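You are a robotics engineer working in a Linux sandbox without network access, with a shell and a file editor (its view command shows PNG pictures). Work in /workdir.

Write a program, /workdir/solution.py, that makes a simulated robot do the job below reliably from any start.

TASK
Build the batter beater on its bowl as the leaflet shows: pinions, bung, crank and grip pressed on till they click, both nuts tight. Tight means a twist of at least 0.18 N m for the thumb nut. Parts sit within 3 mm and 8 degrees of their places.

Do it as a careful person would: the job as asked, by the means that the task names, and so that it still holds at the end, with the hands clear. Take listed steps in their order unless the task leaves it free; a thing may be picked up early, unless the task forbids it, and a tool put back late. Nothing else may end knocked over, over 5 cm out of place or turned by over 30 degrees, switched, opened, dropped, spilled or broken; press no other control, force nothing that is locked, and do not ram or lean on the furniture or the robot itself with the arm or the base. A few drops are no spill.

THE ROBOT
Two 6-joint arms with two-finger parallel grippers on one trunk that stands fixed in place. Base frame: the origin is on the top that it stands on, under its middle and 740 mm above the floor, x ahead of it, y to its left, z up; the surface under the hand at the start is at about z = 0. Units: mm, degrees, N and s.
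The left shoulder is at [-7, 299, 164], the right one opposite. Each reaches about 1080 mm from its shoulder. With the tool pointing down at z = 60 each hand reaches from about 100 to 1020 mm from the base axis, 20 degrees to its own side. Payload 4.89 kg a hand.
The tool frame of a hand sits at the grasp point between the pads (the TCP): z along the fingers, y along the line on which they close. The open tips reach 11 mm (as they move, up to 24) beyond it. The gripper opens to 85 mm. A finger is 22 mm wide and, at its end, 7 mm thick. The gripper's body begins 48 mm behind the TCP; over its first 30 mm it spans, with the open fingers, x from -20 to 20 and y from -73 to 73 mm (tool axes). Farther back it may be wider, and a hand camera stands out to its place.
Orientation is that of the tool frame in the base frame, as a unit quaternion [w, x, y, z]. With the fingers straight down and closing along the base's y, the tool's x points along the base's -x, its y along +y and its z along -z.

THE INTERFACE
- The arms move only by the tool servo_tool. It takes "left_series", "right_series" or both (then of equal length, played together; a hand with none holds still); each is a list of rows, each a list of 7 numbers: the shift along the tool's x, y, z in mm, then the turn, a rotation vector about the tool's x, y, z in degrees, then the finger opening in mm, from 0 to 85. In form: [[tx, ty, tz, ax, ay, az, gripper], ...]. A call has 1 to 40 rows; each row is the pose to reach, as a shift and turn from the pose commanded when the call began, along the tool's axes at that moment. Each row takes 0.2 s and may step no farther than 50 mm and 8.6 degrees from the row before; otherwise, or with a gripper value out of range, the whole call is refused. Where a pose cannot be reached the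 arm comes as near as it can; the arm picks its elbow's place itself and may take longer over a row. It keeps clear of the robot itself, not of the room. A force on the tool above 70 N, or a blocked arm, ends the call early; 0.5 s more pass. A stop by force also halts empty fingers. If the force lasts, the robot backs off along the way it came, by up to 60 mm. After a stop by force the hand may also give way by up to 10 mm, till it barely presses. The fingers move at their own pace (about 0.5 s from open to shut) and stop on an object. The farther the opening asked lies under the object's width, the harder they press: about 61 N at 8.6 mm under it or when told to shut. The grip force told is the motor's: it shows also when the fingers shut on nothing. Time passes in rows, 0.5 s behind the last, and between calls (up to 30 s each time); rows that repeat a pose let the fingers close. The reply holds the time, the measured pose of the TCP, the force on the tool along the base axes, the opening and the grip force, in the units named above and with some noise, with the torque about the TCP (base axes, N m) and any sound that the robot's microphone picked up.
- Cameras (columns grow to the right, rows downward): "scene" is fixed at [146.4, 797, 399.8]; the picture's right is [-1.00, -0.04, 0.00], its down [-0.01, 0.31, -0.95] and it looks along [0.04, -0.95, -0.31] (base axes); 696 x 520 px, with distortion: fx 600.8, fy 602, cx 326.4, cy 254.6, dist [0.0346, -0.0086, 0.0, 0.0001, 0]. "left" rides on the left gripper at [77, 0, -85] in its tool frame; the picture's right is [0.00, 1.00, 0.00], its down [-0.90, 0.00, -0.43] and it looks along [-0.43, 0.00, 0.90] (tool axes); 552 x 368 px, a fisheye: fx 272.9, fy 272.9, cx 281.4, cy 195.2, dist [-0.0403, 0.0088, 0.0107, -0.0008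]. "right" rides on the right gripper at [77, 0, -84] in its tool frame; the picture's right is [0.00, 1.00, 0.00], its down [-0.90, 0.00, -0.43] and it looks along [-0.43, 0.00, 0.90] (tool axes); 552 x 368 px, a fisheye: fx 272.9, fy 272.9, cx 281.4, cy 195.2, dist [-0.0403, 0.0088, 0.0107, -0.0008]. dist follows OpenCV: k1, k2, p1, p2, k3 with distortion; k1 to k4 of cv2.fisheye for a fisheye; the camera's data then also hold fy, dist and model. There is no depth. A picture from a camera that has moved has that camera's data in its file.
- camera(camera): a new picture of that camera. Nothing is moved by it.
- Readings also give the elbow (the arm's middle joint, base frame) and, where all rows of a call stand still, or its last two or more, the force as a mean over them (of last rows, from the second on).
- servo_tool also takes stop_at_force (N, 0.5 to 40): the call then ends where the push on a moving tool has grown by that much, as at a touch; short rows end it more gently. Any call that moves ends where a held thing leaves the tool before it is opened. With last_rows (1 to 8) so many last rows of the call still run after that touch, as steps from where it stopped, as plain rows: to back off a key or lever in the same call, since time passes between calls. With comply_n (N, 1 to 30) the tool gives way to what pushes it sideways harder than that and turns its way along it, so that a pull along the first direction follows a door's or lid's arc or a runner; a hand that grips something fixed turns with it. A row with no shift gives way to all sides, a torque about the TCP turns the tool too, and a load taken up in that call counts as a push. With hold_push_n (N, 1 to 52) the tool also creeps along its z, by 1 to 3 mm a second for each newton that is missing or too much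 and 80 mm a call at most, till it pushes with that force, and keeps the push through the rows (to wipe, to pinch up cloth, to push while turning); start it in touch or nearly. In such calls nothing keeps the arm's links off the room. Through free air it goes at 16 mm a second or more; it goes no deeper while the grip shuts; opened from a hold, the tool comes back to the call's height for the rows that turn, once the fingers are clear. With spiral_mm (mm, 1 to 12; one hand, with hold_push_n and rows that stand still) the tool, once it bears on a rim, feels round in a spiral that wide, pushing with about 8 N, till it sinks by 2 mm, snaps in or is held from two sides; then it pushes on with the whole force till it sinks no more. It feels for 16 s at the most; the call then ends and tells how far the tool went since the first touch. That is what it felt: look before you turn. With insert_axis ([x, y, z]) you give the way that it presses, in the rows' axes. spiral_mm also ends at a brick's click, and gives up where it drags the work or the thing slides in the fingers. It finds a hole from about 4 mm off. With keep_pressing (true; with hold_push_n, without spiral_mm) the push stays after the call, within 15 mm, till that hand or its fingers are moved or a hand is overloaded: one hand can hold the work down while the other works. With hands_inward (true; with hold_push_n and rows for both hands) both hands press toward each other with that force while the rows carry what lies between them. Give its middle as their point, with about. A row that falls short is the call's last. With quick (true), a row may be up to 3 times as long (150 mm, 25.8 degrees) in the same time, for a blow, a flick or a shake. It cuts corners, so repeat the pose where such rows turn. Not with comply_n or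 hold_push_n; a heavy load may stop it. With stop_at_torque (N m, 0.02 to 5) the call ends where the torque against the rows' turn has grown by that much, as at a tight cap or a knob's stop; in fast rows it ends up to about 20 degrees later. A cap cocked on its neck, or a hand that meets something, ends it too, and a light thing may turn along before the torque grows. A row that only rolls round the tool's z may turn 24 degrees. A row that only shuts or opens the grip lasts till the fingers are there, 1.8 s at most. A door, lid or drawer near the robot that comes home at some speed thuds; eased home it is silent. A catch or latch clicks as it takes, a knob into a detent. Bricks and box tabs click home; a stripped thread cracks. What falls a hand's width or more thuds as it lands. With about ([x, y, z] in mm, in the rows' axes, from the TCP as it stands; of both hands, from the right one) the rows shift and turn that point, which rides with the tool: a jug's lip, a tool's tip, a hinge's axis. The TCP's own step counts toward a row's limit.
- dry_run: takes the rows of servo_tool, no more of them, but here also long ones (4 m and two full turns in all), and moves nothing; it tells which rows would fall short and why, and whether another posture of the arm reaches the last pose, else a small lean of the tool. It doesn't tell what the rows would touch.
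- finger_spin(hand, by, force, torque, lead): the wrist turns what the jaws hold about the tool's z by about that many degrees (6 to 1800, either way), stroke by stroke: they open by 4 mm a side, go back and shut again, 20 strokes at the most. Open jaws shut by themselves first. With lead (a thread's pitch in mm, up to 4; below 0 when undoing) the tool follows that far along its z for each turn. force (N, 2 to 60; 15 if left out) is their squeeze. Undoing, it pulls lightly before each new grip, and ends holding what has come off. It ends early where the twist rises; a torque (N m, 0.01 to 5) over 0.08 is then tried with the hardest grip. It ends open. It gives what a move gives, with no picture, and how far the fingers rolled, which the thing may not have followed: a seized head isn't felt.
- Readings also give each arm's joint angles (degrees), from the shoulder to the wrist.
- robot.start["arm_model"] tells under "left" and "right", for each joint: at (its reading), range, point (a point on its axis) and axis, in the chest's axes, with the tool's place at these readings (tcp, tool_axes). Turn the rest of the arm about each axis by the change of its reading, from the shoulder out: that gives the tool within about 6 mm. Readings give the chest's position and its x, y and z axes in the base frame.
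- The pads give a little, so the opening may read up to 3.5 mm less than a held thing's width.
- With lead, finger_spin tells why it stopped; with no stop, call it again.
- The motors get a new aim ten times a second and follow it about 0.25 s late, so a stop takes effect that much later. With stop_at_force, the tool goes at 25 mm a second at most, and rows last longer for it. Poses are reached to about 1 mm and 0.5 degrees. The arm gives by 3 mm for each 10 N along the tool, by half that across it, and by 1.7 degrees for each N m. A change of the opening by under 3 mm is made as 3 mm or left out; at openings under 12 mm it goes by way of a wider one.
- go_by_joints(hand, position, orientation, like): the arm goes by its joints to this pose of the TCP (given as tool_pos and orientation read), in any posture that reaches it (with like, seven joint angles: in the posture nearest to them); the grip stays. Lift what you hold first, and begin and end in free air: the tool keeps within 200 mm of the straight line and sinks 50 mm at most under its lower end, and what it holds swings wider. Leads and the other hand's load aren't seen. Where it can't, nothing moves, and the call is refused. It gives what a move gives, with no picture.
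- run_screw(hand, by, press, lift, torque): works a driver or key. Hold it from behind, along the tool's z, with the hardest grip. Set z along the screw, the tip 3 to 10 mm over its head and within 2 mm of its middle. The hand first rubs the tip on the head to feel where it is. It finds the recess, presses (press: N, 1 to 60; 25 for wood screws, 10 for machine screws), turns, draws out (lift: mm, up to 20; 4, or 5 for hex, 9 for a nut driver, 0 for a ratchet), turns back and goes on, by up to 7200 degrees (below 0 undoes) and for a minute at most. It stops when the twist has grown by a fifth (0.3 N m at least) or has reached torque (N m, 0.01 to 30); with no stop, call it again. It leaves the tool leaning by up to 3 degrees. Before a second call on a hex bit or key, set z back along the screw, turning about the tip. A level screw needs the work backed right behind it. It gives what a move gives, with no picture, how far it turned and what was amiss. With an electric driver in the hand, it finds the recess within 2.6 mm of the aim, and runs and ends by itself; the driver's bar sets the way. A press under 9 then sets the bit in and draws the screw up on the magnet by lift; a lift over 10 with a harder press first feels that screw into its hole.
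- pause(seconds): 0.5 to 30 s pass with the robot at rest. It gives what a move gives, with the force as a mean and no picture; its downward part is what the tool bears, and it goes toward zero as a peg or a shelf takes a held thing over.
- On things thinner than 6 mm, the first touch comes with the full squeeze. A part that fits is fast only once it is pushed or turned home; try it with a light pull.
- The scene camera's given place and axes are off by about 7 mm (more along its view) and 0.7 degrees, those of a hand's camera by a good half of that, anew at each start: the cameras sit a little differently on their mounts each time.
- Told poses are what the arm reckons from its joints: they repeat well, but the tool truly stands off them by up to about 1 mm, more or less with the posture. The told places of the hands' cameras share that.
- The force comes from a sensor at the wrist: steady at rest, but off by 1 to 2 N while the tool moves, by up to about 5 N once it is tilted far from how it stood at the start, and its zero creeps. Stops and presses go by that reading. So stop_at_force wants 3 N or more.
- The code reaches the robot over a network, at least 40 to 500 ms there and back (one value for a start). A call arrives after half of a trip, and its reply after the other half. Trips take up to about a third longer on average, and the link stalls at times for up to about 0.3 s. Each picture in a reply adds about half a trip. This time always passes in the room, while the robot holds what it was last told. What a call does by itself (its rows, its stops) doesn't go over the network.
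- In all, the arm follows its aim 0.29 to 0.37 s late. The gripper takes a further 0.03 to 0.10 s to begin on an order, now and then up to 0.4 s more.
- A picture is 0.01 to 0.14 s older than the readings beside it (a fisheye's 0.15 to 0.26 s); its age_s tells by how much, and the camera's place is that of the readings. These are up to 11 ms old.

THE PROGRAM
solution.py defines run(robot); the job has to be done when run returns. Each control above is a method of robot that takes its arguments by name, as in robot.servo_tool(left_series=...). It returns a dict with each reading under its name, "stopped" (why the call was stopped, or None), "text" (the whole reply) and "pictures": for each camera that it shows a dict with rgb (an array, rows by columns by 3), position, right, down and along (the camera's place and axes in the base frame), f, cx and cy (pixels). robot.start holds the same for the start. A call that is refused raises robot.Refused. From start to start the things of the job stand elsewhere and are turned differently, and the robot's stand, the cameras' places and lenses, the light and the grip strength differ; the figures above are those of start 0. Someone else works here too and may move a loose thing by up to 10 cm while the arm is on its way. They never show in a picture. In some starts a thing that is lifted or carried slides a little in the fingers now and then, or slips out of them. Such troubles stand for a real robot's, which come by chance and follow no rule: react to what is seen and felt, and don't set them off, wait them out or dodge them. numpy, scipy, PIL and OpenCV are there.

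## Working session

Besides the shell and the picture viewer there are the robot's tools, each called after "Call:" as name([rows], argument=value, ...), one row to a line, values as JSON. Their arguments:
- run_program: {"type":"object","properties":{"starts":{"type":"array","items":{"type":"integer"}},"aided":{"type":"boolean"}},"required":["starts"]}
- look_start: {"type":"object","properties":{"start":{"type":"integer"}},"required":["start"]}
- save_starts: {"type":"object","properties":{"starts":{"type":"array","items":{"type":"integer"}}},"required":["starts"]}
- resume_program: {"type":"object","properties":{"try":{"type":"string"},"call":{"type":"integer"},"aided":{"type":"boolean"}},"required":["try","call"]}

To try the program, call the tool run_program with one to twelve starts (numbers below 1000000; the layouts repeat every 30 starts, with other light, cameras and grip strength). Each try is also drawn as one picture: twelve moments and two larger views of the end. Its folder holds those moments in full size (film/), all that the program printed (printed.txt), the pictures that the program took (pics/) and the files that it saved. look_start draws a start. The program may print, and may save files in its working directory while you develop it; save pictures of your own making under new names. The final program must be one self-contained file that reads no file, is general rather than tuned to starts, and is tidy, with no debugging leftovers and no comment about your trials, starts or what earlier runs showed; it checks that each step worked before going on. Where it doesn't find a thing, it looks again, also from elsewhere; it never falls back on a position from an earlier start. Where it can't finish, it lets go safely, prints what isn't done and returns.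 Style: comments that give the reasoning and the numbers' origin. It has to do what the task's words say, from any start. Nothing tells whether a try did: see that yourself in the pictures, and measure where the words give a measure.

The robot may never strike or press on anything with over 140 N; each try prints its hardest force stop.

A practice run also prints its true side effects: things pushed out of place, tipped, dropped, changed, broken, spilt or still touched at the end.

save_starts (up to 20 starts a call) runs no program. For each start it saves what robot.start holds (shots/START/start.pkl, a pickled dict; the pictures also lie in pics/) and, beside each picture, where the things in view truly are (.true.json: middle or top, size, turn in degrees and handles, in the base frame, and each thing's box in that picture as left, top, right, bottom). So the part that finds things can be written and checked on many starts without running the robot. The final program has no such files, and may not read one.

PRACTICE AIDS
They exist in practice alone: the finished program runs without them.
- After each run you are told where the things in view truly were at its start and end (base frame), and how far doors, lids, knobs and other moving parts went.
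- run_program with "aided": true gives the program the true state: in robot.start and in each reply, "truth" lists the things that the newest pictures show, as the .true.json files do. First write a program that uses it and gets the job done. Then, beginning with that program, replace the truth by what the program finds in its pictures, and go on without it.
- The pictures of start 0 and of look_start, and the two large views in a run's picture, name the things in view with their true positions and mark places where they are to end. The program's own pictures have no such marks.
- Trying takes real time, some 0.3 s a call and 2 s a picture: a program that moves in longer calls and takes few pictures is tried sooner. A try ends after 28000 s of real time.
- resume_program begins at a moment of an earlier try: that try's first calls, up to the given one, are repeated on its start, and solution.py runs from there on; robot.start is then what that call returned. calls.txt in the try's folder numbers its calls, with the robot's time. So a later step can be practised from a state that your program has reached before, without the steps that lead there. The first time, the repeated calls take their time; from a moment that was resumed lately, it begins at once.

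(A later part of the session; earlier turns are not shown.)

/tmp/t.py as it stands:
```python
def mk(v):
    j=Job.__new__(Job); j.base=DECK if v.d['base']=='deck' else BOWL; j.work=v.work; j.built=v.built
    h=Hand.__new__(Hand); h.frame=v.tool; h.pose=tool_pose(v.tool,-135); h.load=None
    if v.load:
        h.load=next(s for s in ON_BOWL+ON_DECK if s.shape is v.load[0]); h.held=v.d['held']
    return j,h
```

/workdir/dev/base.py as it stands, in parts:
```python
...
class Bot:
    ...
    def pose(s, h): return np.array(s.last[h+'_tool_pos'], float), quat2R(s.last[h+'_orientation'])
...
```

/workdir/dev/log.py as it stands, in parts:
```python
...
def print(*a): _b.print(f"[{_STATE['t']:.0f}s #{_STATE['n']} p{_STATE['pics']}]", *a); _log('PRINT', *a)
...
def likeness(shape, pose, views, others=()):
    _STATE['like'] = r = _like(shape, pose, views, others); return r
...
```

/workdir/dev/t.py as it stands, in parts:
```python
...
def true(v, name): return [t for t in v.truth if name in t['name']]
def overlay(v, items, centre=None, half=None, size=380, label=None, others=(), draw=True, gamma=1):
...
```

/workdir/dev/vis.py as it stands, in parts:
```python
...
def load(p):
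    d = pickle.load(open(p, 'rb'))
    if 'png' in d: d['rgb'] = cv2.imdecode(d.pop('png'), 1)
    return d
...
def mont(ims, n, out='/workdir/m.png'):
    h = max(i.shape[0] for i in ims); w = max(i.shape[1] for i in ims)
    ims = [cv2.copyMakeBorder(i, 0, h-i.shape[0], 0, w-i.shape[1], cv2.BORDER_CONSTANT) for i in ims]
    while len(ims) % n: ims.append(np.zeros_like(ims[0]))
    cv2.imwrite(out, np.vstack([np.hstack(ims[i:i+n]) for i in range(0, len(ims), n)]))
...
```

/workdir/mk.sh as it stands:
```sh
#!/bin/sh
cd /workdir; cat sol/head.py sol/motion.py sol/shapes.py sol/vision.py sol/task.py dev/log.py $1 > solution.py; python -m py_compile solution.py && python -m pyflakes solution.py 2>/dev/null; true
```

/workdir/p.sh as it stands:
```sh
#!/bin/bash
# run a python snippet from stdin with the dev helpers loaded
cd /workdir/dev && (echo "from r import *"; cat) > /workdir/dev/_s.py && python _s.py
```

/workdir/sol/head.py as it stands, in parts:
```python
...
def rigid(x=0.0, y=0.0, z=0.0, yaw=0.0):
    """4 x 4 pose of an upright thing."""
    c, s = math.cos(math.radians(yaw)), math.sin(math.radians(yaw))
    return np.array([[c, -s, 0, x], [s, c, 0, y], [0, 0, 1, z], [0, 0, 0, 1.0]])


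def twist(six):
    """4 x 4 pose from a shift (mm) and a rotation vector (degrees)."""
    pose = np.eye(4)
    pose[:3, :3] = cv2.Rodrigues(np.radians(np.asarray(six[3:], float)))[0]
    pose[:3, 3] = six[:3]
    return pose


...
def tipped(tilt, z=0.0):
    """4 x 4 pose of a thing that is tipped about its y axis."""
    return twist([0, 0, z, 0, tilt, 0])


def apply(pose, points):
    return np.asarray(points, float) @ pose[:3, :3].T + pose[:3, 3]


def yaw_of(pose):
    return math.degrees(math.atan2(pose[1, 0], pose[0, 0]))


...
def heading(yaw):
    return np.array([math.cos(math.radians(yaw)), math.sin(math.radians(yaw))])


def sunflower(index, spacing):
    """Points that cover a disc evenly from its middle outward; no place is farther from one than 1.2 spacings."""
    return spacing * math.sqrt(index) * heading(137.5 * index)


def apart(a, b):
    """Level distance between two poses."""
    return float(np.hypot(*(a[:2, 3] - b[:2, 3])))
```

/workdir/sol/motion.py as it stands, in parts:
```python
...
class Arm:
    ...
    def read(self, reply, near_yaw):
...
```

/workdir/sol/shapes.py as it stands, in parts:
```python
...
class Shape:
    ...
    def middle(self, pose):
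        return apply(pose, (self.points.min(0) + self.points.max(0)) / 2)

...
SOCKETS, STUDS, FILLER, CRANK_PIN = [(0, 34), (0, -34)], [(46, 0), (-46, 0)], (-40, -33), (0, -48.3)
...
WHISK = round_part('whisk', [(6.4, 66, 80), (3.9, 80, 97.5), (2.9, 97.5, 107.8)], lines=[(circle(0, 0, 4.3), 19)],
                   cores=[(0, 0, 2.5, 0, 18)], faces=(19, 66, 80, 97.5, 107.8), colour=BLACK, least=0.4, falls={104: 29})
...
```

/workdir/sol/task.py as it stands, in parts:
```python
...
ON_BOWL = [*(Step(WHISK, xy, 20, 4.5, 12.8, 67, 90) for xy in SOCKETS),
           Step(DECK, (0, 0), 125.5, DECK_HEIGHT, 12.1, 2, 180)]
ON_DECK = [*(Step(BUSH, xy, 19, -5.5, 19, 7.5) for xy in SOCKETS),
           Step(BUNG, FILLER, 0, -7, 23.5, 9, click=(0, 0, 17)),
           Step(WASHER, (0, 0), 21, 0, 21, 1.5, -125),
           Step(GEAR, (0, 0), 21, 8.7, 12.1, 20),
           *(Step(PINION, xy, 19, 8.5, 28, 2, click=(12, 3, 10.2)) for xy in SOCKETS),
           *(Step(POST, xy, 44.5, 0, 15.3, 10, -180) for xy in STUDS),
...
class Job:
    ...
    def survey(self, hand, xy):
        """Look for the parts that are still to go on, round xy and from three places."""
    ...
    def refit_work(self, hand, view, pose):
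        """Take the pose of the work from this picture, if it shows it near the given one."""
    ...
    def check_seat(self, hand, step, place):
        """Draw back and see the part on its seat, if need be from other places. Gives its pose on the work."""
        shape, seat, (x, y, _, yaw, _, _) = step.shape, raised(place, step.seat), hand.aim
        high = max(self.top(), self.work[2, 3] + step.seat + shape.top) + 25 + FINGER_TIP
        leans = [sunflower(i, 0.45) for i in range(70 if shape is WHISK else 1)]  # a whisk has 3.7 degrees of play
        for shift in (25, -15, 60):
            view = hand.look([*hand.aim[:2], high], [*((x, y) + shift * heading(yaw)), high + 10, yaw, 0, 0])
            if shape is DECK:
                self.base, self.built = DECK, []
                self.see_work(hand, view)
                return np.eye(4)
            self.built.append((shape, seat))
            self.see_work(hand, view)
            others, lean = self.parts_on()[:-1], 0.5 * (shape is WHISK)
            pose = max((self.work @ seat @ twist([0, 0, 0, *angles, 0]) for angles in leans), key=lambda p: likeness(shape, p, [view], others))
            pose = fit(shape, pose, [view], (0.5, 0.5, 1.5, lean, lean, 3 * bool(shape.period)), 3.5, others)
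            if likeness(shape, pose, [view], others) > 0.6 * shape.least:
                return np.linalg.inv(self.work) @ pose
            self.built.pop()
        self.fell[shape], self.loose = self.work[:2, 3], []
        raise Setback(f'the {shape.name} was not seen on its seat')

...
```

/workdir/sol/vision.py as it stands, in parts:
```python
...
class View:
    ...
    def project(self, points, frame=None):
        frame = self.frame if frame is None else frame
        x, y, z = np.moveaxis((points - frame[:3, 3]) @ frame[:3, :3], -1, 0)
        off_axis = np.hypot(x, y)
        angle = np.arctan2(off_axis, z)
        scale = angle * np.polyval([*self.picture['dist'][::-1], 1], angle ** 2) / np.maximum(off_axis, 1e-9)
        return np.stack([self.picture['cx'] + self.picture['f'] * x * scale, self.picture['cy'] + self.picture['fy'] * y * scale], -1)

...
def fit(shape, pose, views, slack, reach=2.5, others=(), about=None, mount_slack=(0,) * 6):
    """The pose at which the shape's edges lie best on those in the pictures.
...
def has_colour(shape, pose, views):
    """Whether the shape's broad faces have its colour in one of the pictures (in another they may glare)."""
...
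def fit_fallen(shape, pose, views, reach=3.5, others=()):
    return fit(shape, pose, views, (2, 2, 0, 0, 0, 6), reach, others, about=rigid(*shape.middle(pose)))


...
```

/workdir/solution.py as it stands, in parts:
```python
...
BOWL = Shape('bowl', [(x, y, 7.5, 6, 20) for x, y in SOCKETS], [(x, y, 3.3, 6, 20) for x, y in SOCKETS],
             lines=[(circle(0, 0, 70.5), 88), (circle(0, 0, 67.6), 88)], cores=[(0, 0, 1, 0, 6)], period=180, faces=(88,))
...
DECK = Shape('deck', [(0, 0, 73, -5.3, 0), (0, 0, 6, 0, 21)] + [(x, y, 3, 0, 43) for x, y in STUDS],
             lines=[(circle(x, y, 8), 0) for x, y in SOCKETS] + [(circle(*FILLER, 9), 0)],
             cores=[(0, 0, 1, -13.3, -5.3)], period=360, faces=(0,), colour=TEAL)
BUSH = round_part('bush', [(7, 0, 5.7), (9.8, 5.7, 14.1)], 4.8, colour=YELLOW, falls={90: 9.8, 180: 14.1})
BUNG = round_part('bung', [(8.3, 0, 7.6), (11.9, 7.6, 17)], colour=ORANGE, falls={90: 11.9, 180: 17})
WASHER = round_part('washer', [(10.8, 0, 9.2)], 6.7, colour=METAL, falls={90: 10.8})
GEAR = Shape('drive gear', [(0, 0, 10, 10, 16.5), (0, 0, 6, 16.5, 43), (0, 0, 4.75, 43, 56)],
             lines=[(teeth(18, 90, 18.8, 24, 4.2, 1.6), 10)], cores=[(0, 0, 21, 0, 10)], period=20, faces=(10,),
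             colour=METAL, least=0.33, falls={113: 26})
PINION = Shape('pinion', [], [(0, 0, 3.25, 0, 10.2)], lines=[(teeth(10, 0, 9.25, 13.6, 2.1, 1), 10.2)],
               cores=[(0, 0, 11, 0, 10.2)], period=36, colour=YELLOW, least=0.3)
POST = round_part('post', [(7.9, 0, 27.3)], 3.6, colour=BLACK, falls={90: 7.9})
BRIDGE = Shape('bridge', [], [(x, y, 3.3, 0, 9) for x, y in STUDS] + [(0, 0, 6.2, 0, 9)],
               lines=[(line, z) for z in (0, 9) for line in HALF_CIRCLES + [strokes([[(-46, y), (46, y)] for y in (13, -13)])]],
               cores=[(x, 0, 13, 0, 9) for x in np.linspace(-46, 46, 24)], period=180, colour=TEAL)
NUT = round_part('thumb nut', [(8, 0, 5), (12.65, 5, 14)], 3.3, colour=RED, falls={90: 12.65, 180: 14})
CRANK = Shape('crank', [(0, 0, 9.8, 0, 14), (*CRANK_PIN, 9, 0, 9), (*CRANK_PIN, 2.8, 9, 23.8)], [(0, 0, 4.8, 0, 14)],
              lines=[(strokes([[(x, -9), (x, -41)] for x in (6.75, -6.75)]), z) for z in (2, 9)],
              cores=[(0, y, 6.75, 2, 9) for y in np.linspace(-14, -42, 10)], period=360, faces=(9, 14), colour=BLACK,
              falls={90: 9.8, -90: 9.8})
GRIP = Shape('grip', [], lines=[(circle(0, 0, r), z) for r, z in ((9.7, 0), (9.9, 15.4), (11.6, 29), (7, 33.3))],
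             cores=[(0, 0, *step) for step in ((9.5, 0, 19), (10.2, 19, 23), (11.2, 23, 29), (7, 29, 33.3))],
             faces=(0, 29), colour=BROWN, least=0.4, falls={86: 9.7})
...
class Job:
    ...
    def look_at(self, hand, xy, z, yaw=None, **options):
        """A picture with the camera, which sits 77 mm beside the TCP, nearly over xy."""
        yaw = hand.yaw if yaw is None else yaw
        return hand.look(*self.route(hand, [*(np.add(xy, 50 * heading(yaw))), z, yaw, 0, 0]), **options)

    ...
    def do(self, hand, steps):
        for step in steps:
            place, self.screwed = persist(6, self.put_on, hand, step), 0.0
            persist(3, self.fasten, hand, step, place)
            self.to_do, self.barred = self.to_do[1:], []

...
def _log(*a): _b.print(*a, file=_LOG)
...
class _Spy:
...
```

```bash
cd /workdir && cat dev/t.py | head -70 && ./p.sh <<'E'
import re,glob
ims=[]
for d in sorted(glob.glob('/workdir/runs/031_start*'))[:4]:
    L=open(d+'/log.txt').read().split('\n'); s=int(d.split('start')[1]); k=0
    for i,l in enumerate(L):
        if l.startswith('* inserted whisk'):
            n=int(next(re.match(r'  pic p(\d+)',x)[1] for x in L[i:] if x.startswith('  pic'))); v=rv(31,s,n); j,h=mk(v); j.refit_work(h,v,v.work)
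            items=[];lab=f'{s} p{n} k{k}'
            for q in range(2):
                seat=j.work@rigid(*SOCKETS[q],4.5); p=max((seat@twist([0,0,0,*sunflower(i,.45),0]) for i in range(70)),key=lambda p:likeness(WHISK,p,[v]))
                p=fit(WHISK,p,[v],(.5,.5,1.5,.5,.5,0),3.5); items.append((WHISK,p)); lab+=f' {likeness(WHISK,p,[v]):.2f}'
            ims.append(overlay(v,items,centre=v.project(apply(j.work,[0,0,60])),half=110,size=380,label=lab))
            k+=1
mont(ims,4)
E
```

```text
"""offline test helpers"""
import sys, time; sys.path.insert(0, '/workdir/dev')
from vis import *
import types
_m = types.ModuleType('solv'); sys.modules['solv'] = _m
exec(''.join(open(f'/workdir/sol/{n}.py').read() for n in ('head', 'motion', 'shapes', 'vision')), _m.__dict__)
globals().update({k: v for k, v in _m.__dict__.items() if not k.startswith('__')})
np.set_printoptions(precision=2, suppress=True, linewidth=200)
def view(d, mount):
    p, q = d['tool']; T = np.eye(4); T[:3, 3] = p
    T[:3, :3] = q if np.shape(q) == (3, 3) else Rotation.from_quat([*q[1:], q[0]]).as_matrix()
    v = View(d, mount, T, d.get('gap', 34)); t = d.get('truth'); v.truth = (t['things'] if isinstance(t, dict) else t) or []
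    return v
def six(T): return np.r_[T[:3, 3], Rotation.from_matrix(T[:3, :3]).as_rotvec(degrees=True)]
def true(v, name): return [t for t in v.truth if name in t['name']]
def overlay(v, items, centre=None, half=None, size=380, label=None, others=(), draw=True, gamma=1):
    if centre is None:
        uv = v.project(apply(items[0][1], items[0][0].points)); centre = (uv.min(0)+uv.max(0))/2; half = half or (uv.max(0)-uv.min(0)).max()*0.6+3
    s = size/(2*half); M = np.array([[s, 0, size/2-s*centre[0]], [0, s, size/2-s*centre[1]]])
    im = cv2.warpAffine(np.ascontiguousarray(v.picture['rgb'][..., ::-1]), M, (size, size), flags=cv2.INTER_CUBIC)
    if gamma != 1: im = (255*(im/255.)**gamma).astype(np.uint8)
    for sh, pose in items if draw else []:
        _, px, n = v.edges(sh, pose, others)
        if not len(px): continue
        for p, a in zip(px, v.agreement(px, n)):
            q = (M[:, :2] @ p+M[:, 2])*16; cv2.circle(im, (int(q[0]), int(q[1])), 18, (0, 255, 0) if a > 0.4 else (255, 0, 255), -1, cv2.LINE_AA, 4)
    if label: cv2.putText(im, label, (4, 14), 0, 0.45, (0, 255, 255), 1)
    return im
STARTS20 = (16, 9, 3, 4, 22, 25, 12, 17)
KIT = [(BUSH, 5, -164), (BUSH, 5, -230), (PINION, 63, -164), (PINION, 63, -230), (POST, 121, -164), (POST, 121, -230), (NUT, 5, -296), (NUT, 63, -296),
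       (WASHER, 121, -296), (GEAR, 188, -168), (GRIP, 185, -238), (BUNG, 185, -298), (CRANK, 258, -180)]
def kit(s): return [(sh, rigid(x, y+(50 if s == 4 else 0), 10)) for sh, x, y in KIT]
def left20(s):
    mount = np.eye(4); V = [view(pic(20, s, n), mount) for n in range(9, 13)]
    sel = [(sh, P) for sh, P in kit(s) if sh in (BUSH, POST, NUT, WASHER, BUNG)]
    ALL = Shape('all', [(x+P[0, 3], y+P[1, 3], r, a, b) for sh, P in sel for x, y, r, a, b in sh.drums], [(x+P[0, 3], y+P[1, 3], r, a, b) for sh, P in sel for x, y, r, a, b in sh.bores])
    best = []
    for dx in (-4, 0, 4):
        for dy in (-4, 0, 4):
            mount[:] = twist([dx, dy, 0, 0, 0, 0]); fit(ALL, rigid(z=10), V[:2], (0.01, 0, 0, 0, 0, 0), reach=5, mount_slack=(4, 4, 4, .6, .6, .6)); best.append((likeness(ALL, rigid(z=10), V[:2]), mount.copy()))
    mount[:] = max(best, key=lambda b: b[0])[1]
    fit(ALL, rigid(z=10), V, (0.01, 0, 0, 0, 0, 0), reach=8, mount_slack=(4, 4, 4, .6, .6, .6))
    return V
def left0():
    mount = np.eye(4); V = [view(pic(11, 0, f'cal{i}'), mount) for i in range(5)]
    D = fit(DECK, rigid(156, -13.5, 93.5, 2), V, (5, 5, 0.01, 0, 0, 5), reach=12, mount_slack=(4, 4, 6, .6, .6, .6))
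    return mount, D
```

View /workdir/m.png

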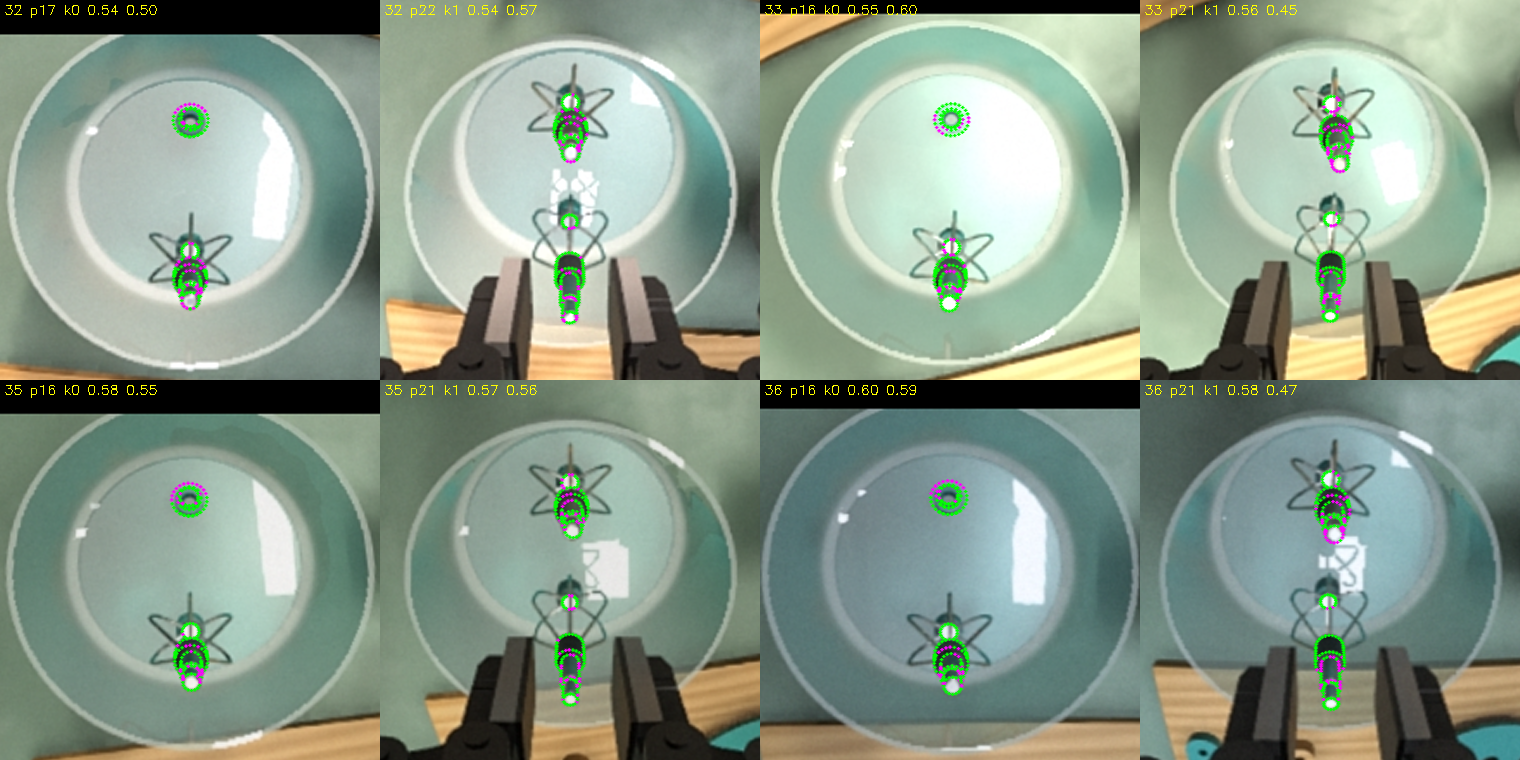

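```bash
cd /workdir && ./p.sh <<'E'
import re,glob
out=[]
for d in sorted(glob.glob('/workdir/runs/031_start*')):
    L=open(d+'/log.txt').read().split('\n'); s=int(d.split('start')[1])
    i=next(i for i,l in enumerate(L) if l.startswith('-- make_room'))
    n=int(next(re.match(r'  pic p(\d+)',x)[1] for x in L[i:] if x.startswith('  pic'))); v=rv(31,s,n); j,h=mk(v); j.refit_work(h,v,v.work)
    for q in range(2):
        seat=j.work@rigid(*SOCKETS[q],4.5); p=max((seat@twist([0,0,0,*sunflower(i,.45),0]) for i in range(70)),key=lambda p:likeness(WHISK,p,[v]))
        p=fit(WHISK,p,[v],(.5,.5,1.5,.5,.5,0),3.5); out.append((round(apart(v.frame,seat)),round(float(likeness(WHISK,p,[v])),2), has_colour(WHISK,p,[v])))
print(sorted(out))
# surveys
for s in (32,36,40):
    L=open(f'/workdir/runs/031_start{s}/log.txt').read().split('\n')
    for i,l in enumerate(L):
        if l.startswith('* survey'):
            ns=[int(re.match(r'  pic p(\d+)',x)[1]) for x in L[:i] if x.startswith('  pic')][-3:]
            V=[rv(31,s,n) for n in ns]; j,h=mk(V[0]); j.to_do=(ON_BOWL+ON_DECK)[-V[0].d['todo']:]; j.fell={}
            xy=(V[0].tool[:2,3]-(55,15)-50*heading(-90 if V[0].d['hand']=='left' else 90)).round()
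            it=iter(V); j.look_at=lambda *a,**k: next(it); t=time.time(); j.survey(h,xy)
            print(s,ns,xy,f'{time.time()-t:.0f}s',len(j.loose),'was',l.count('|')+1, ' | '.join(f'{k.name} {p[:3,3].round().tolist()}' for k,p in j.loose) if len(j.loose)!=l.count('|')+1 else '')
E
```

```text
[(5, 0.59, True), (5, 0.64, True), (7, 0.63, False), (10, 0.55, True), (10, 0.66, True), (12, 0.51, True), (12, 0.51, True), (14, 0.58, True), (56, 0.03, False), (56, 0.07, False), (57, 0.04, False), (58, 0.02, False), (58, 0.06, False), (63, 0.04, False), (63, 0.04, True), (64, 0.05, False)]
32 [10, 11, 12] [130. 215.] 8s 3 was 3 
32 [36, 37, 38] [ 130. -215.] 7s 13 was 13 
32 [84, 85, 86] [130. 214.] 4s 1 was 1 
32 [92, 93, 94] [ 129. -214.] 3s 4 was 4 
32 [96, 97, 98] [ 130. -215.] 3s 4 was 4 
32 [100, 101, 102] [ 131. -215.] 3s 4 was 4 
32 [104, 105, 106] [ 129. -215.] 3s 4 was 4 
32 [113, 114, 115] [ 130. -215.] 3s 3 was 3 
36 [9, 10, 11] [130. 215.] 8s 3 was 3 
36 [35, 36, 37] [ 130. -215.] 7s 13 was 13 
36 [44, 45, 46] [ 130. -215.] 7s 12 was 12 
36 [48, 49, 50] [ 130. -215.] 7s 12 was 12 
36 [68, 69, 70] [ 131. -215.] 6s 9 was 9 
36 [96, 97, 98] [129. 215.] 4s 1 was 1 
36 [104, 105, 106] [ 130. -215.] 3s 4 was 4 
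36 [119, 120, 121] [ 131. -216.] 3s 1 was 1 
36 [122, 123, 124] [190.  -0.] 3s 0 was 1 
36 [125, 126, 127] [ 171. -214.] 3s 1 was 1 
40 [9, 10, 11] [130. 215.] 8s 3 was 3 
40 [35, 36, 37] [ 130. -215.] 7s 13 was 13 
40 [83, 84, 85] [129. 215.] 5s 1 was 1 
40 [91, 92, 93] [ 130. -215.] 4s 4 was 4 
```

```bash
cd /workdir && sed -i 's/for shift in (25, -15, 60):/for shift in (25, -20, 5):  # never straight over it: from there an empty socket looks much like a part/' sol/task.py && grep -n "==== crank" -A24 runs/031_start36/log.txt | cut -c1-220 | head -50; sed -n '1,3p;540,552p' runs/031_start36/calls.txt | cut -c1-150
```

```text
807:==== crank (0, 0) t=1021 #541
808--- take
809-  dry every row is in reach
810-* grasp [-90.7  -0. ]
811-  l 1025s #543 [259.8, -179.7, 106.6, -90.9, 0.0, -0.2] err [0.6, -0.1, 0.6, -0.2, 0.0, -0.2] F [0.2, -0.6, 1.0] Mz 0.0 gap 35.3 0.1 {'opening': 35.2}  
812-  pic p117 #544
813-  l 1030s #545 [259.1, -180.5, 36.6, -89.2, 0.1, -0.1] err [0.6, -0.1, 0.6, -0.1, 0.1, -0.1] F [0.8, 0.0, 1.0] Mz 0.02 gap 35.3 0.0 {'stop_at_force': 5}  
814-  pic p118 #546
815-  l 1032s #547 [259.0, -180.8, 37.6, -89.2, 0.1, -0.1] err [0.4, -1.0, -0.3, 0.2, 0.1, -0.1] F [0.9, -0.6, 1.5] Mz 0.0 gap 19.3 60.9   
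816-  l 1034s #548 [258.2, -179.9, 63.2, -89.2, 0.1, -0.1] err [-0.4, 0.1, 0.3] F [-0.1, -0.2, -0.7] Mz -0.01 gap 19.3 60.7   
817--- approach
818-  l 1036s #549 [225.6, -112.8, 209.5, -90.6, 0.5, 0.0] err [51.3, -105.6, 0.0, 2.1, 0.1, 0.1] F [0.1, -0.5, 0.0] Mz -0.01 gap 0.0 44.6  {'stopped in row 7': 'the held thing left the tool; the commanded pose is now th
819-PRINT Trying again: the crank slipped out.
820:==== crank (0, 0) t=1036 #549
821--- take
822-  l 1038s #550 [186.2, -250.8, 215.0, -89.5, -0.1, 0.1] err [1.2, -0.8, 0.0, 0.5, -0.1, 0.1] F [0.0, 0.6, 0.9] Mz -0.01 gap 59.9 0.1 {'opening': 60}  
823-  pic p119 #551
824-  l 1040s #552 [130.8, -305.7, 215.1, -90.0, -0.0, 0.2] err [0.8, -0.7, 0.1, -0.0, -0.0, 0.2] F [-0.2, -0.1, 0.6] Mz -0.02 gap 59.9 0.1 {'opening': 60}  
825-  pic p120 #553
826-  l 1042s #554 [85.4, -250.6, 214.7, -90.0, -0.0, 0.2] err [0.4, -0.6, -0.3, 0.0, -0.0, 0.2] F [1.0, -0.9, 0.1] Mz -0.01 gap 59.9 0.2 {'opening': 60}  
827-  pic p121 #555
828-* survey grip [186.0, -238.1, 10.0] 0 0.65
829-  l 1048s #556 [245.1, -35.3, 214.9, -90.0, -0.0, 0.2] err [0.1, -0.3, -0.1, 0.0, -0.0, 0.2] F [-0.2, -0.1, 0.7] Mz 0.01 gap 59.9 0.1 {'opening': 60}  
830-  pic p122 #557
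831-  l 1050s #558 [189.7, -90.4, 214.6, -90.0, 0.1, -0.1] err [-0.3, -0.4, -0.4, 0.0, 0.1, -0.1] F [0.6, -0.4, 0.5] Mz 0.02 gap 59.9 0.1 {'opening': 60}  
832-  pic p123 #559
833-  l 1052s #560 [145.3, -35.4, 214.5, -90.0, 0.1, -0.1] err [0.3, -0.4, -0.5, 0.0, 0.1, -0.1] F [0.1, -0.6, 0.8] Mz 0.0 gap 59.9 0.1 {'opening': 60}  
834-  pic p124 #561
835-* survey 
836-  l 1058s #562 [225.8, -249.4, 214.9, -90.0, 0.1, -0.1] err [0.8, 0.6, -0.1, 0.0, 0.1, -0.1] F [-0.5, -0.2, 0.9] Mz 0.01 gap 59.9 0.1 {'opening': 60}  
837-  pic p125 #563
838-  l 1060s #564 [170.0, -304.9, 215.4, -90.0, 0.1, -0.1] err [0.0, 0.1, 0.4, 0.0, 0.1, -0.1] F [0.6, 0.2, 0.3] Mz 0.01 gap 59.9 0.1 {'opening': 60}  
839-  pic p126 #565
840-  l 1062s #566 [125.9, -249.8, 214.8, -90.0, 0.1, -0.1] err [0.9, 0.2, -0.2, 0.0, 0.1, -0.1] F [0.3, -0.8, -0.1] Mz -0.01 gap 59.9 0.0 {'opening': 60}  
841-  pic p127 #567
842-* survey grip [185.6, -238.1, 10.0] 0 0.69
843-PRINT Stopped: no crank was found. Not done: crank, grip
1 1.4 s servo_tool
2 2.5 s servo_tool
3 8.6 s servo_tool
540 1018.7 s servo_tool
541 1021.4 s servo_tool
542 1021.7 s dry_run
543 1025.0 s servo_tool
544 1025.2 s camera
545 1029.7 s servo_tool
546 1029.9 s camera
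547 1032.0 s servo_tool
548 1033.5 s servo_tool
549 1035.5 s servo_tool
550 1037.8 s servo_tool
551 1038.1 s camera
552 1039.9 s servo_tool
```

```bash
cd /workdir && cat > dev/resume.py <<'E'
"""python dev/resume.py RUN START PIC < body : builds solution.py that goes on from that picture's state"""
import sys, pickle, subprocess, textwrap
run, start, n = map(int, sys.argv[1:4])
d = pickle.load(open(f'/workdir/runs/{run:03d}_start{start}/p{n:03d}.pkl', 'rb'))
L = lambda a: f'np.array({a.tolist()})'
src = f'''

def _resumed(robot):
    job = Job(robot)
    SH = {{s.name: s for s in (BOWL, WHISK, DECK, BUSH, BUNG, WASHER, GEAR, PINION, POST, BRIDGE, NUT, CRANK, GRIP)}}
    job.left.mount[:], job.right.mount[:] = {L(d['mounts'][0])}, {L(d['mounts'][1])}
    job.work, job.base = {L(d['work'])}, SH[{d['base']!r}]
    job.built = [{', '.join(f"(SH[{k!r}], {L(p)})" for k, p in d['built'])}]
    job.to_do = (ON_BOWL + ON_DECK)[-{d['todo']}:]
    left, right = job.left, job.right
    for h in (left, right):
        h.read(robot.start, 1.5 * h.yaw); h.aim = h.pose.copy(); h.opening = min(h.gap, 85)
    def show(tag, *names):
        t = robot.camera(camera='scene')['truth']; t = t['things'] if isinstance(t, dict) else t
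        _log('SHOW', tag, [(x['name'], x['centre'], x['yaw'], x['tilt']) for x in t if any(n in x['name'] for n in names)])
{textwrap.indent(sys.stdin.read(), '    ')}

def run(robot):
    try: _resumed(_Spy(robot))
    except Exception: _log(_tb.format_exc()); _b.print(_tb.format_exc()[-600:])
'''
open('/workdir/dev/x.py', 'w').write(src)
subprocess.run(['/workdir/mk.sh', 'dev/x.py'])
print('picture was call', d['call'])
E
python dev/resume.py 31 36 118 <<'E'
left.source = rigid(258.6, -179.8, 10, -0.7)
job.fell[CRANK] = left.pose[:2]
job.do(left, ON_DECK[-2:])
job.look_at(left, job.work[:2, 3], 300, opening=60)
E
```

```text
picture was call 546
```

Call:
resume_program(try="031_start36", call=549, aided=true)

```text
start 36: the program ran to its end; ended at 1216 s after 57 calls; force stops 0; side effects: none; picture: runs/032_start36/film.png
truly, at the start (base frame, mm): whisking bowl middle [173.0, -4.0, 44.0], turned -91.0 degrees; wire whisk head middle [192.0, 245.0, 64.0], turned -90.0 degrees; wire whisk head middle [192.0, 155.0, 64.0], turned -90.0 degrees; gear deck middle [52.0, 200.0, 39.0], turned -90.0 degrees; beater bush middle [5.0, -164.0, 17.0], turned -90.0 degrees; bridge post middle [121.0, -164.0, 24.0], turned -90.0 degrees; beater bush middle [5.0, -230.0, 17.0], turned -90.0 degrees; bridge post middle [121.0, -230.0, 24.0], turned -90.0 degrees; gear washer middle [121.0, -296.0, 15.0], turned -90.0 degrees; drive gear middle [188.0, -168.0, 38.0], turned -90.0 degrees; gear bridge middle [262.0, 200.0, 15.0], turned 0.0 degrees; small pinion middle [63.0, -164.0, 15.0], turned -90.0 degrees; thumb nut middle [5.0, -296.0, 17.0], turned -90.0 degrees; small pinion middle [63.0, -230.0, 15.0], turned -90.0 degrees; thumb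 nut middle [63.0, -296.0, 17.0], turned -90.0 degrees; beater crank middle [258.0, -204.0, 22.0], turned -90.0 degrees
truly, at the end (base frame, mm): whisking bowl middle [175.0, -10.0, 44.0], turned -96.0 degrees; wire whisk head middle [171.0, -43.0, 59.0], turned -100.0 degrees; wire whisk head middle [178.0, 25.0, 59.0], turned -96.0 degrees; gear deck middle [175.0, -9.0, 109.0], turned -95.0 degrees; beater bush middle [177.0, 25.0, 95.0], turned -4.0 degrees; bridge post middle [129.0, -5.0, 106.0], turned 174.0 degrees; beater bush middle [172.0, -43.0, 95.0], turned -93.0 degrees; bridge post middle [221.0, -12.0, 106.0], turned 175.0 degrees; drive gear middle [175.0, -9.0, 130.0], turned -95.0 degrees; gear bridge middle [175.0, -9.0, 124.0], turned -95.0 degrees; small pinion middle [178.0, 25.0, 107.0], turned -98.0 degrees; thumb nut middle [221.0, -13.0, 136.0], turned -116.0 degrees; small pinion middle [172.0, -43.0, 107.0], turned -96.0 degrees; thumb nut middle [129.0, -5.0, 136.0], turned -116.0 degrees; beater crank middle [316.0, -102.0, 10.0], turned -13.0 degrees; crank grip middle [185.0, -238.0, 27.0], turned -90.0 degrees
[1068s #11 p4] Trying again: the fingers met something on their way down.
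[1108s #25 p9] Trying again: the jaws shut to 62.4 mm on the crank.
[1141s #36 p13] Trying again: the fingers met something on their way down.
[1150s #43 p16] Trying again: the hand found no way to the part.
[1174s #50 p19] Trying again: the hand found no way to the part.
Traceback (most recent call last):
  File "solution.py", line 1398, in run
    try: _resumed(_Spy(robot))
         ~~~~~~~~^^^^^^^^^^^^^
  File "solution.py", line 1393, in _resumed
    job.do(left, ON_DECK[-2:])
    ~~~~~~^^^^^^^^^^^^^^^^^^^^
  File "solution.py", line 1255, in do
    place, self.screwed = persist(6, self.put_on, hand, step), 0.0
                          ~~~~~~~^^^^^^^^^^^^^^^^^^^^^^^^^^^^
  File "solution.py", line 662, in persist
    raise Trouble(setback) from None
<run_path>.Trouble: the hand found no way to the part
```

```bash
cd /workdir && cut -c1-230 runs/032_start36/log.txt | head -90
```

```text
==== crank (0, 0) t=0 #0
  l 1037s #1 [281.1, -148.0, 215.3, -90.2, 0.1, -0.2] err [0.4, -0.2, 0.3, -0.2, 0.1, -0.2] F [-0.7, -0.8, 0.2] Mz 0.01 gap 59.9 0.0 {'opening': 60}  
  pic p000 #2
  l 1040s #3 [180.8, -147.9, 215.1, -90.2, -0.2, 0.1] err [0.1, -0.1, 0.1, -0.2, -0.2, 0.1] F [0.7, -0.3, 0.8] Mz -0.01 gap 59.9 0.1 {'opening': 60}  
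  pic p001 #4
  l 1042s #5 [226.0, -202.6, 214.5, -90.2, -0.2, 0.1] err [0.3, 0.2, -0.5, -0.2, -0.2, 0.1] F [-0.2, -0.1, 0.2] Mz -0.01 gap 59.9 0.0 {'opening': 60}  
  pic p002 #6
* survey crank [285.1, -99.3, 9.8] 77 t-90 | grip [185.7, -238.5, 10.0] 0 t0
-- tip_up
  dry left hand would fall short: row 6, 7 (row 6: joint 6 at its end (1 is at the shoulder); sh
  dry every row is in reach
* grasp [-103.  -60.]
  l 1064s #9 [303.3, -125.4, 89.2, -103.0, -59.8, -0.1] err [-0.1, -0.1, -0.0, 0.0, 0.2, -0.1] F [-3.3, 1.0, 1.6] Mz -0.42 gap 84.0 0.1 {'opening': np.float64(83.1)}  
  pic p003 #10
  l 1068s #11 [302.8, -126.5, 28.2, -102.4, -59.7, 0.1] err [-0.5, -0.5, 9.0, 0.3, 0.3, 0.1] F [-3.4, 0.5, 1.6] Mz -0.44 gap 84.0 0.1 {'stop_at_force': 5} {'stopped in row 1': 'force'} STOP
PRINT Trying again: the fingers met something on their way down.
==== crank (0, 0) t=1068 #11
  l 1072s #12 [280.5, -147.8, 214.8, -89.8, -0.1, 0.1] err [-0.2, 0.0, -0.2, 0.2, -0.1, 0.1] F [0.0, 0.2, 0.4] Mz 0.0 gap 59.9 0.0 {'opening': 60}  
  pic p004 #13
  l 1074s #14 [180.6, -147.9, 214.8, -89.8, -0.1, 0.1] err [-0.1, -0.1, -0.2, 0.2, -0.1, 0.1] F [-0.5, -0.3, -0.1] Mz -0.01 gap 59.9 0.1 {'opening': 60}  
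  pic p005 #15
  l 1076s #16 [226.4, -202.9, 214.9, -89.8, -0.1, 0.1] err [0.7, -0.1, -0.1, 0.2, -0.1, 0.1] F [-0.6, 0.1, 1.1] Mz 0.01 gap 59.9 0.1 {'opening': 60}  
  pic p006 #17
* survey crank [293.6, -86.4, 9.8] 71 t-90 | grip [185.7, -238.5, 10.0] 0 t0
-- tip_up
  dry left hand would fall short: row 6, 7 (row 6: joint 6 at its end (1 is at the shoulder); sh
  dry every row is in reach
* grasp [-109.1  -60. ]
  l 1098s #20 [309.0, -114.4, 88.5, -108.9, -59.7, 0.0] err [-0.1, -0.2, -0.7, 0.2, 0.3, 0.0] F [-3.7, 0.6, 1.9] Mz -0.44 gap 84.0 0.0 {'opening': np.float64(83.1)}  
  pic p007 #21
  l 1103s #22 [307.9, -115.7, 19.1, -108.9, -59.7, 0.0] err [-0.8, -0.4, -0.1, 0.2, 0.3, 0.0] F [-2.7, 0.7, 2.4] Mz -0.33 gap 84.0 0.0 {'stop_at_force': 5}  
  pic p008 #23
  l 1106s #24 [308.8, -115.4, 19.8, -108.7, -60.3, -0.4] err [-0.3, -0.2, 0.6, -0.2, -0.3, -0.4] F [-3.4, 0.0, 2.4] Mz -0.42 gap 62.4 60.9   
  l 1108s #25 [308.9, -115.2, 34.5, -109.1, -59.9, -0.7] err [-0.2, -0.0, -0.3] F [-3.0, 0.0, 0.7] Mz -0.36 gap 70.3 0.0   
PRINT Trying again: the jaws shut to 62.4 mm on the crank.
==== crank (0, 0) t=1108 #25
  l 1112s #26 [279.9, -147.9, 215.1, -90.2, -0.2, 0.3] err [-0.8, -0.1, 0.1, -0.2, -0.2, 0.3] F [0.5, 0.0, 0.4] Mz 0.01 gap 60.5 0.0 {'opening': 60}  
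  pic p009 #27
  l 1114s #28 [180.2, -147.7, 215.0, -90.2, 0.2, 0.0] err [-0.5, 0.1, 0.0, -0.2, 0.2, 0.0] F [0.8, -0.2, 0.6] Mz 0.0 gap 60.5 0.1 {'opening': 60}  
  pic p010 #29
  l 1116s #30 [225.2, -202.6, 214.6, -90.2, 0.2, -0.1] err [-0.5, 0.2, -0.4, -0.2, 0.2, -0.1] F [-0.4, 0.0, 0.0] Mz 0.0 gap 60.5 0.0 {'opening': 60}  
  pic p011 #31
* survey crank [296.0, -84.1, 9.8] 78 t-90 | grip [185.6, -238.2, 10.0] 0 t0
-- tip_up
  dry left hand would fall short: row 6, 7 (row 6: joint 6 at its end (1 is at the shoulder); sh
  dry every row is in reach
* grasp [-102.4  -60. ]
  l 1138s #34 [314.4, -109.3, 89.8, -102.5, -59.9, -0.3] err [-0.2, 0.6, 0.6, -0.1, 0.1, -0.3] F [-3.1, 0.2, 2.2] Mz -0.37 gap 83.2 0.0 {'opening': np.float64(83.1)}  
  pic p012 #35
  l 1141s #36 [314.5, -110.9, 36.4, -102.4, -59.9, -0.0] err [-0.4, 0.2, 17.2, -0.1, 0.1, -0.0] F [-3.2, 0.1, 1.3] Mz -0.4 gap 83.2 0.1 {'stop_at_force': 5} {'stopped in row 1': 'force'} STOP
PRINT Trying again: the fingers met something on their way down.
==== crank (0, 0) t=1141 #36
  l 1145s #37 [280.4, -148.0, 215.2, -90.0, -0.1, 0.2] err [-0.3, -0.2, 0.2, 0.0, -0.1, 0.2] F [-0.2, -0.6, -0.3] Mz 0.0 gap 60.5 0.1 {'opening': 60}  
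  pic p013 #38
  l 1148s #39 [180.8, -148.2, 214.6, -90.0, -0.2, 0.3] err [0.1, -0.4, -0.4, 0.0, -0.2, 0.3] F [-0.4, -0.4, 0.3] Mz 0.0 gap 60.5 0.0 {'opening': 60}  
  pic p014 #40
  l 1150s #41 [226.1, -203.0, 215.1, -90.0, 0.2, -0.1] err [0.4, -0.2, 0.1, 0.0, 0.2, -0.1] F [-0.5, -0.5, 0.3] Mz 0.02 gap 60.5 0.1 {'opening': 60}  
  pic p015 #42
* survey crank [295.9, -84.2, 9.8] 78 t-90 | grip [185.7, -238.4, 10.0] 0 t0
-- tip_up
  dry left hand would fall short: row 6, 7 (row 6: joint 6 at its end (1 is at the shoulder); sh
PRINT Trying again: the hand found no way to the part.
==== crank (0, 0) t=1150 #43
  l 1170s #44 [280.8, -147.8, 214.8, -90.0, 0.2, -0.1] err [0.1, 0.0, -0.2, 0.0, 0.2, -0.1] F [-0.6, -1.4, 0.4] Mz 0.0 gap 60.5 0.1 {'opening': 60}  
  pic p016 #45
  l 1172s #46 [181.2, -147.9, 215.2, -90.0, -0.2, -0.1] err [0.5, -0.1, 0.2, -0.0, -0.2, -0.1] F [0.2, 0.0, 0.8] Mz 0.01 gap 60.5 0.1 {'opening': 60}  
  pic p017 #47
  l 1174s #48 [225.5, -202.9, 214.3, -90.0, -0.2, -0.1] err [-0.2, -0.1, -0.7, -0.0, -0.2, -0.1] F [-0.7, -0.3, 0.2] Mz 0.0 gap 60.5 0.0 {'opening': 60}  
  pic p018 #49
* survey crank [296.0, -84.4, 9.8] 77 t-90 | grip [185.5, -238.6, 10.0] 0 t0
-- tip_up
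  dry left hand would fall short: row 6, 7 (row 6: joint 6 at its end (1 is at the shoulder); sh
PRINT Trying again: the hand found no way to the part.
==== crank (0, 0) t=1174 #50
  l 1194s #51 [280.7, -147.9, 215.0, -90.0, -0.2, -0.1] err [0.0, -0.1, 0.0, -0.0, -0.2, -0.1] F [-0.7, -0.7, 0.4] Mz -0.01 gap 60.5 0.1 {'opening': 60}  
  pic p019 #52
  l 1197s #53 [181.0, -147.5, 214.8, -90.0, -0.2, -0.1] err [0.3, 0.3, -0.2, -0.0, -0.2, -0.1] F [0.4, -0.2, 0.9] Mz 0.02 gap 60.5 0.0 {'opening': 60}  
  pic p020 #54
  l 1199s #55 [225.9, -202.9, 214.9, -90.0, -0.2, -0.1] err [0.2, -0.1, -0.1, -0.0, -0.2, -0.1] F [-0.7, 0.0, 0.8] Mz 0.01 gap 60.5 0.0 {'opening': 60}  
  pic p021 #56
* survey crank [296.0, -84.5, 9.8] 78 t-90 | grip [185.6, -238.4, 10.0] 0 t0
-- tip_up
  dry left hand would fall short: row 6, 7 (row 6: joint 6 at its end (1 is at the shoulder); sh
Traceback (most recent call last):
  File "solution.py", line 1398, in run
    try: _resumed(_Spy(robot))
         ~~~~~~~~^^^^^^^^^^^^^
  File "solution.py", line 1393, in _resumed
    job.do(left, ON_DECK[-2:])
    ~~~~~~^^^^^^^^^^^^^^^^^^^^
```

View /workdir/runs/032_start36/film.png

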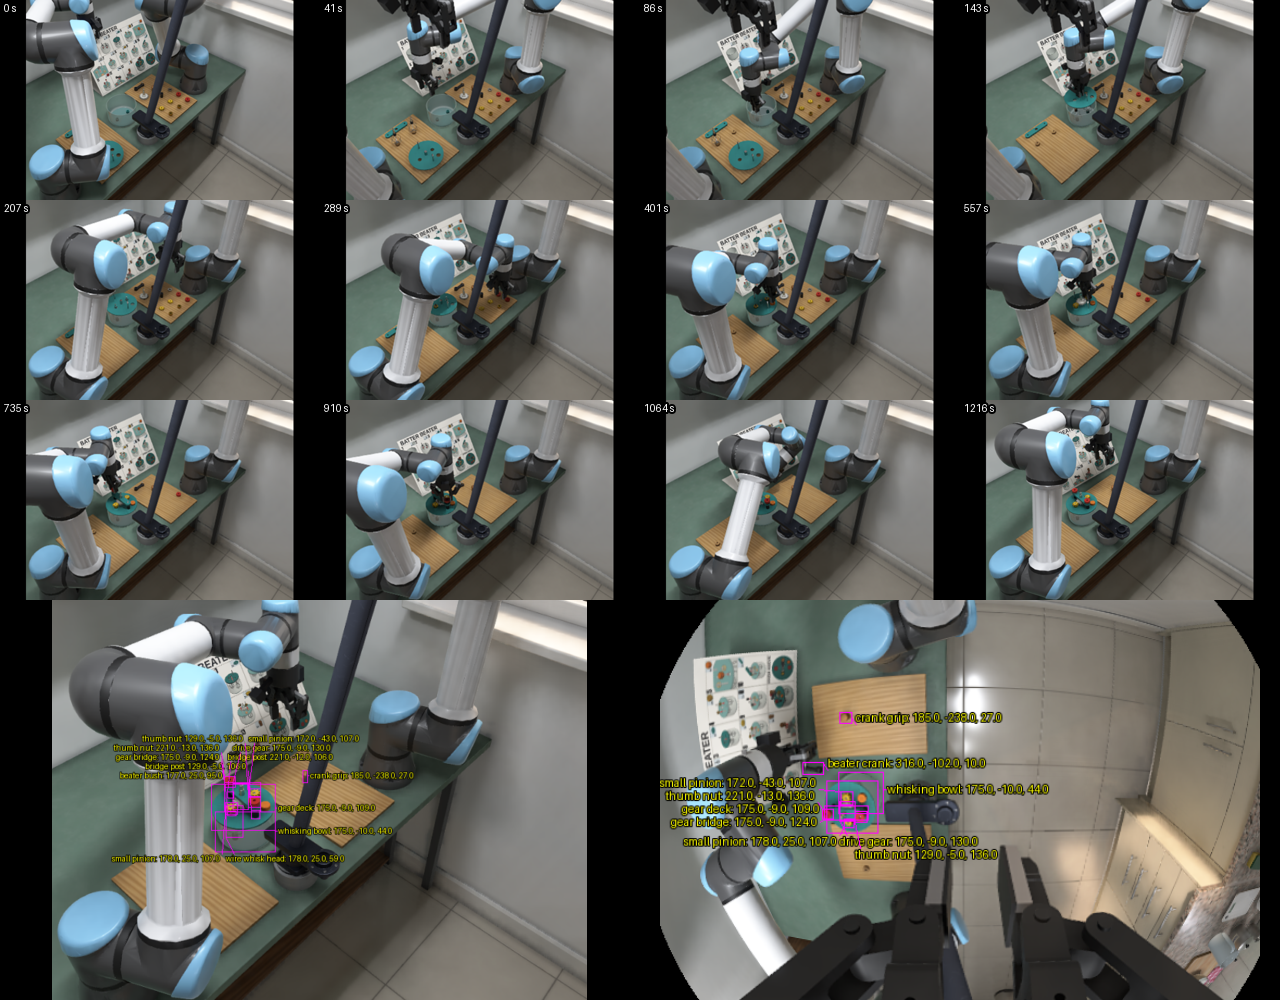

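```bash
cd /workdir && ./p.sh <<'E'
ims=[]
P={3:(285.1,-99.3,77),7:(293.6,-86.4,71),8:(293.6,-86.4,71),12:(296,-84.1,78),1:(285.1,-99.3,77),10:(296,-84.1,78)}
for n,(x,y,a) in P.items():
    v=rv(32,36,n); p=rigid(x,y,0,a)@tipped(-90,9.8); q=fit_fallen(CRANK,p,[v],5)
    print(n,six(q)[:3],round(yaw_of(q@tipped(90)),1),round(likeness(CRANK,q,[v]),2),[(t['centre'],t['yaw'],t['tilt']) for t in true(v,'beater crank')])
    ims.append(overlay(v,[(CRANK,q)],centre=v.project(CRANK.middle(q)),half=130 if n in(3,7,8,12) else 60,size=500,label=str(n),gamma=0.7))
mont(ims,3)
E
```

```text
3 [ 284.77 -100.07    9.8 ] 77.3 0.6 [([305.0, -117.0, 10.0], -13.0, 90)]
7 [293.22 -87.49   9.8 ] 70.8 0.58 [([312.0, -106.0, 10.0], -19.0, 90)]
8 [293.27 -87.48   9.8 ] 71.6 0.65 [([312.0, -106.0, 10.0], -19.0, 90)]
12 [296.24 -85.35   9.8 ] 77.7 0.62 [([316.0, -102.0, 10.0], -13.0, 90)]
1 [285.42 -99.34   9.8 ] 77.0 0.45 [([305.0, -117.0, 10.0], -13.0, 90)]
10 [296.07 -83.98   9.8 ] 77.8 0.35 [([316.0, -102.0, 10.0], -13.0, 90)]
```

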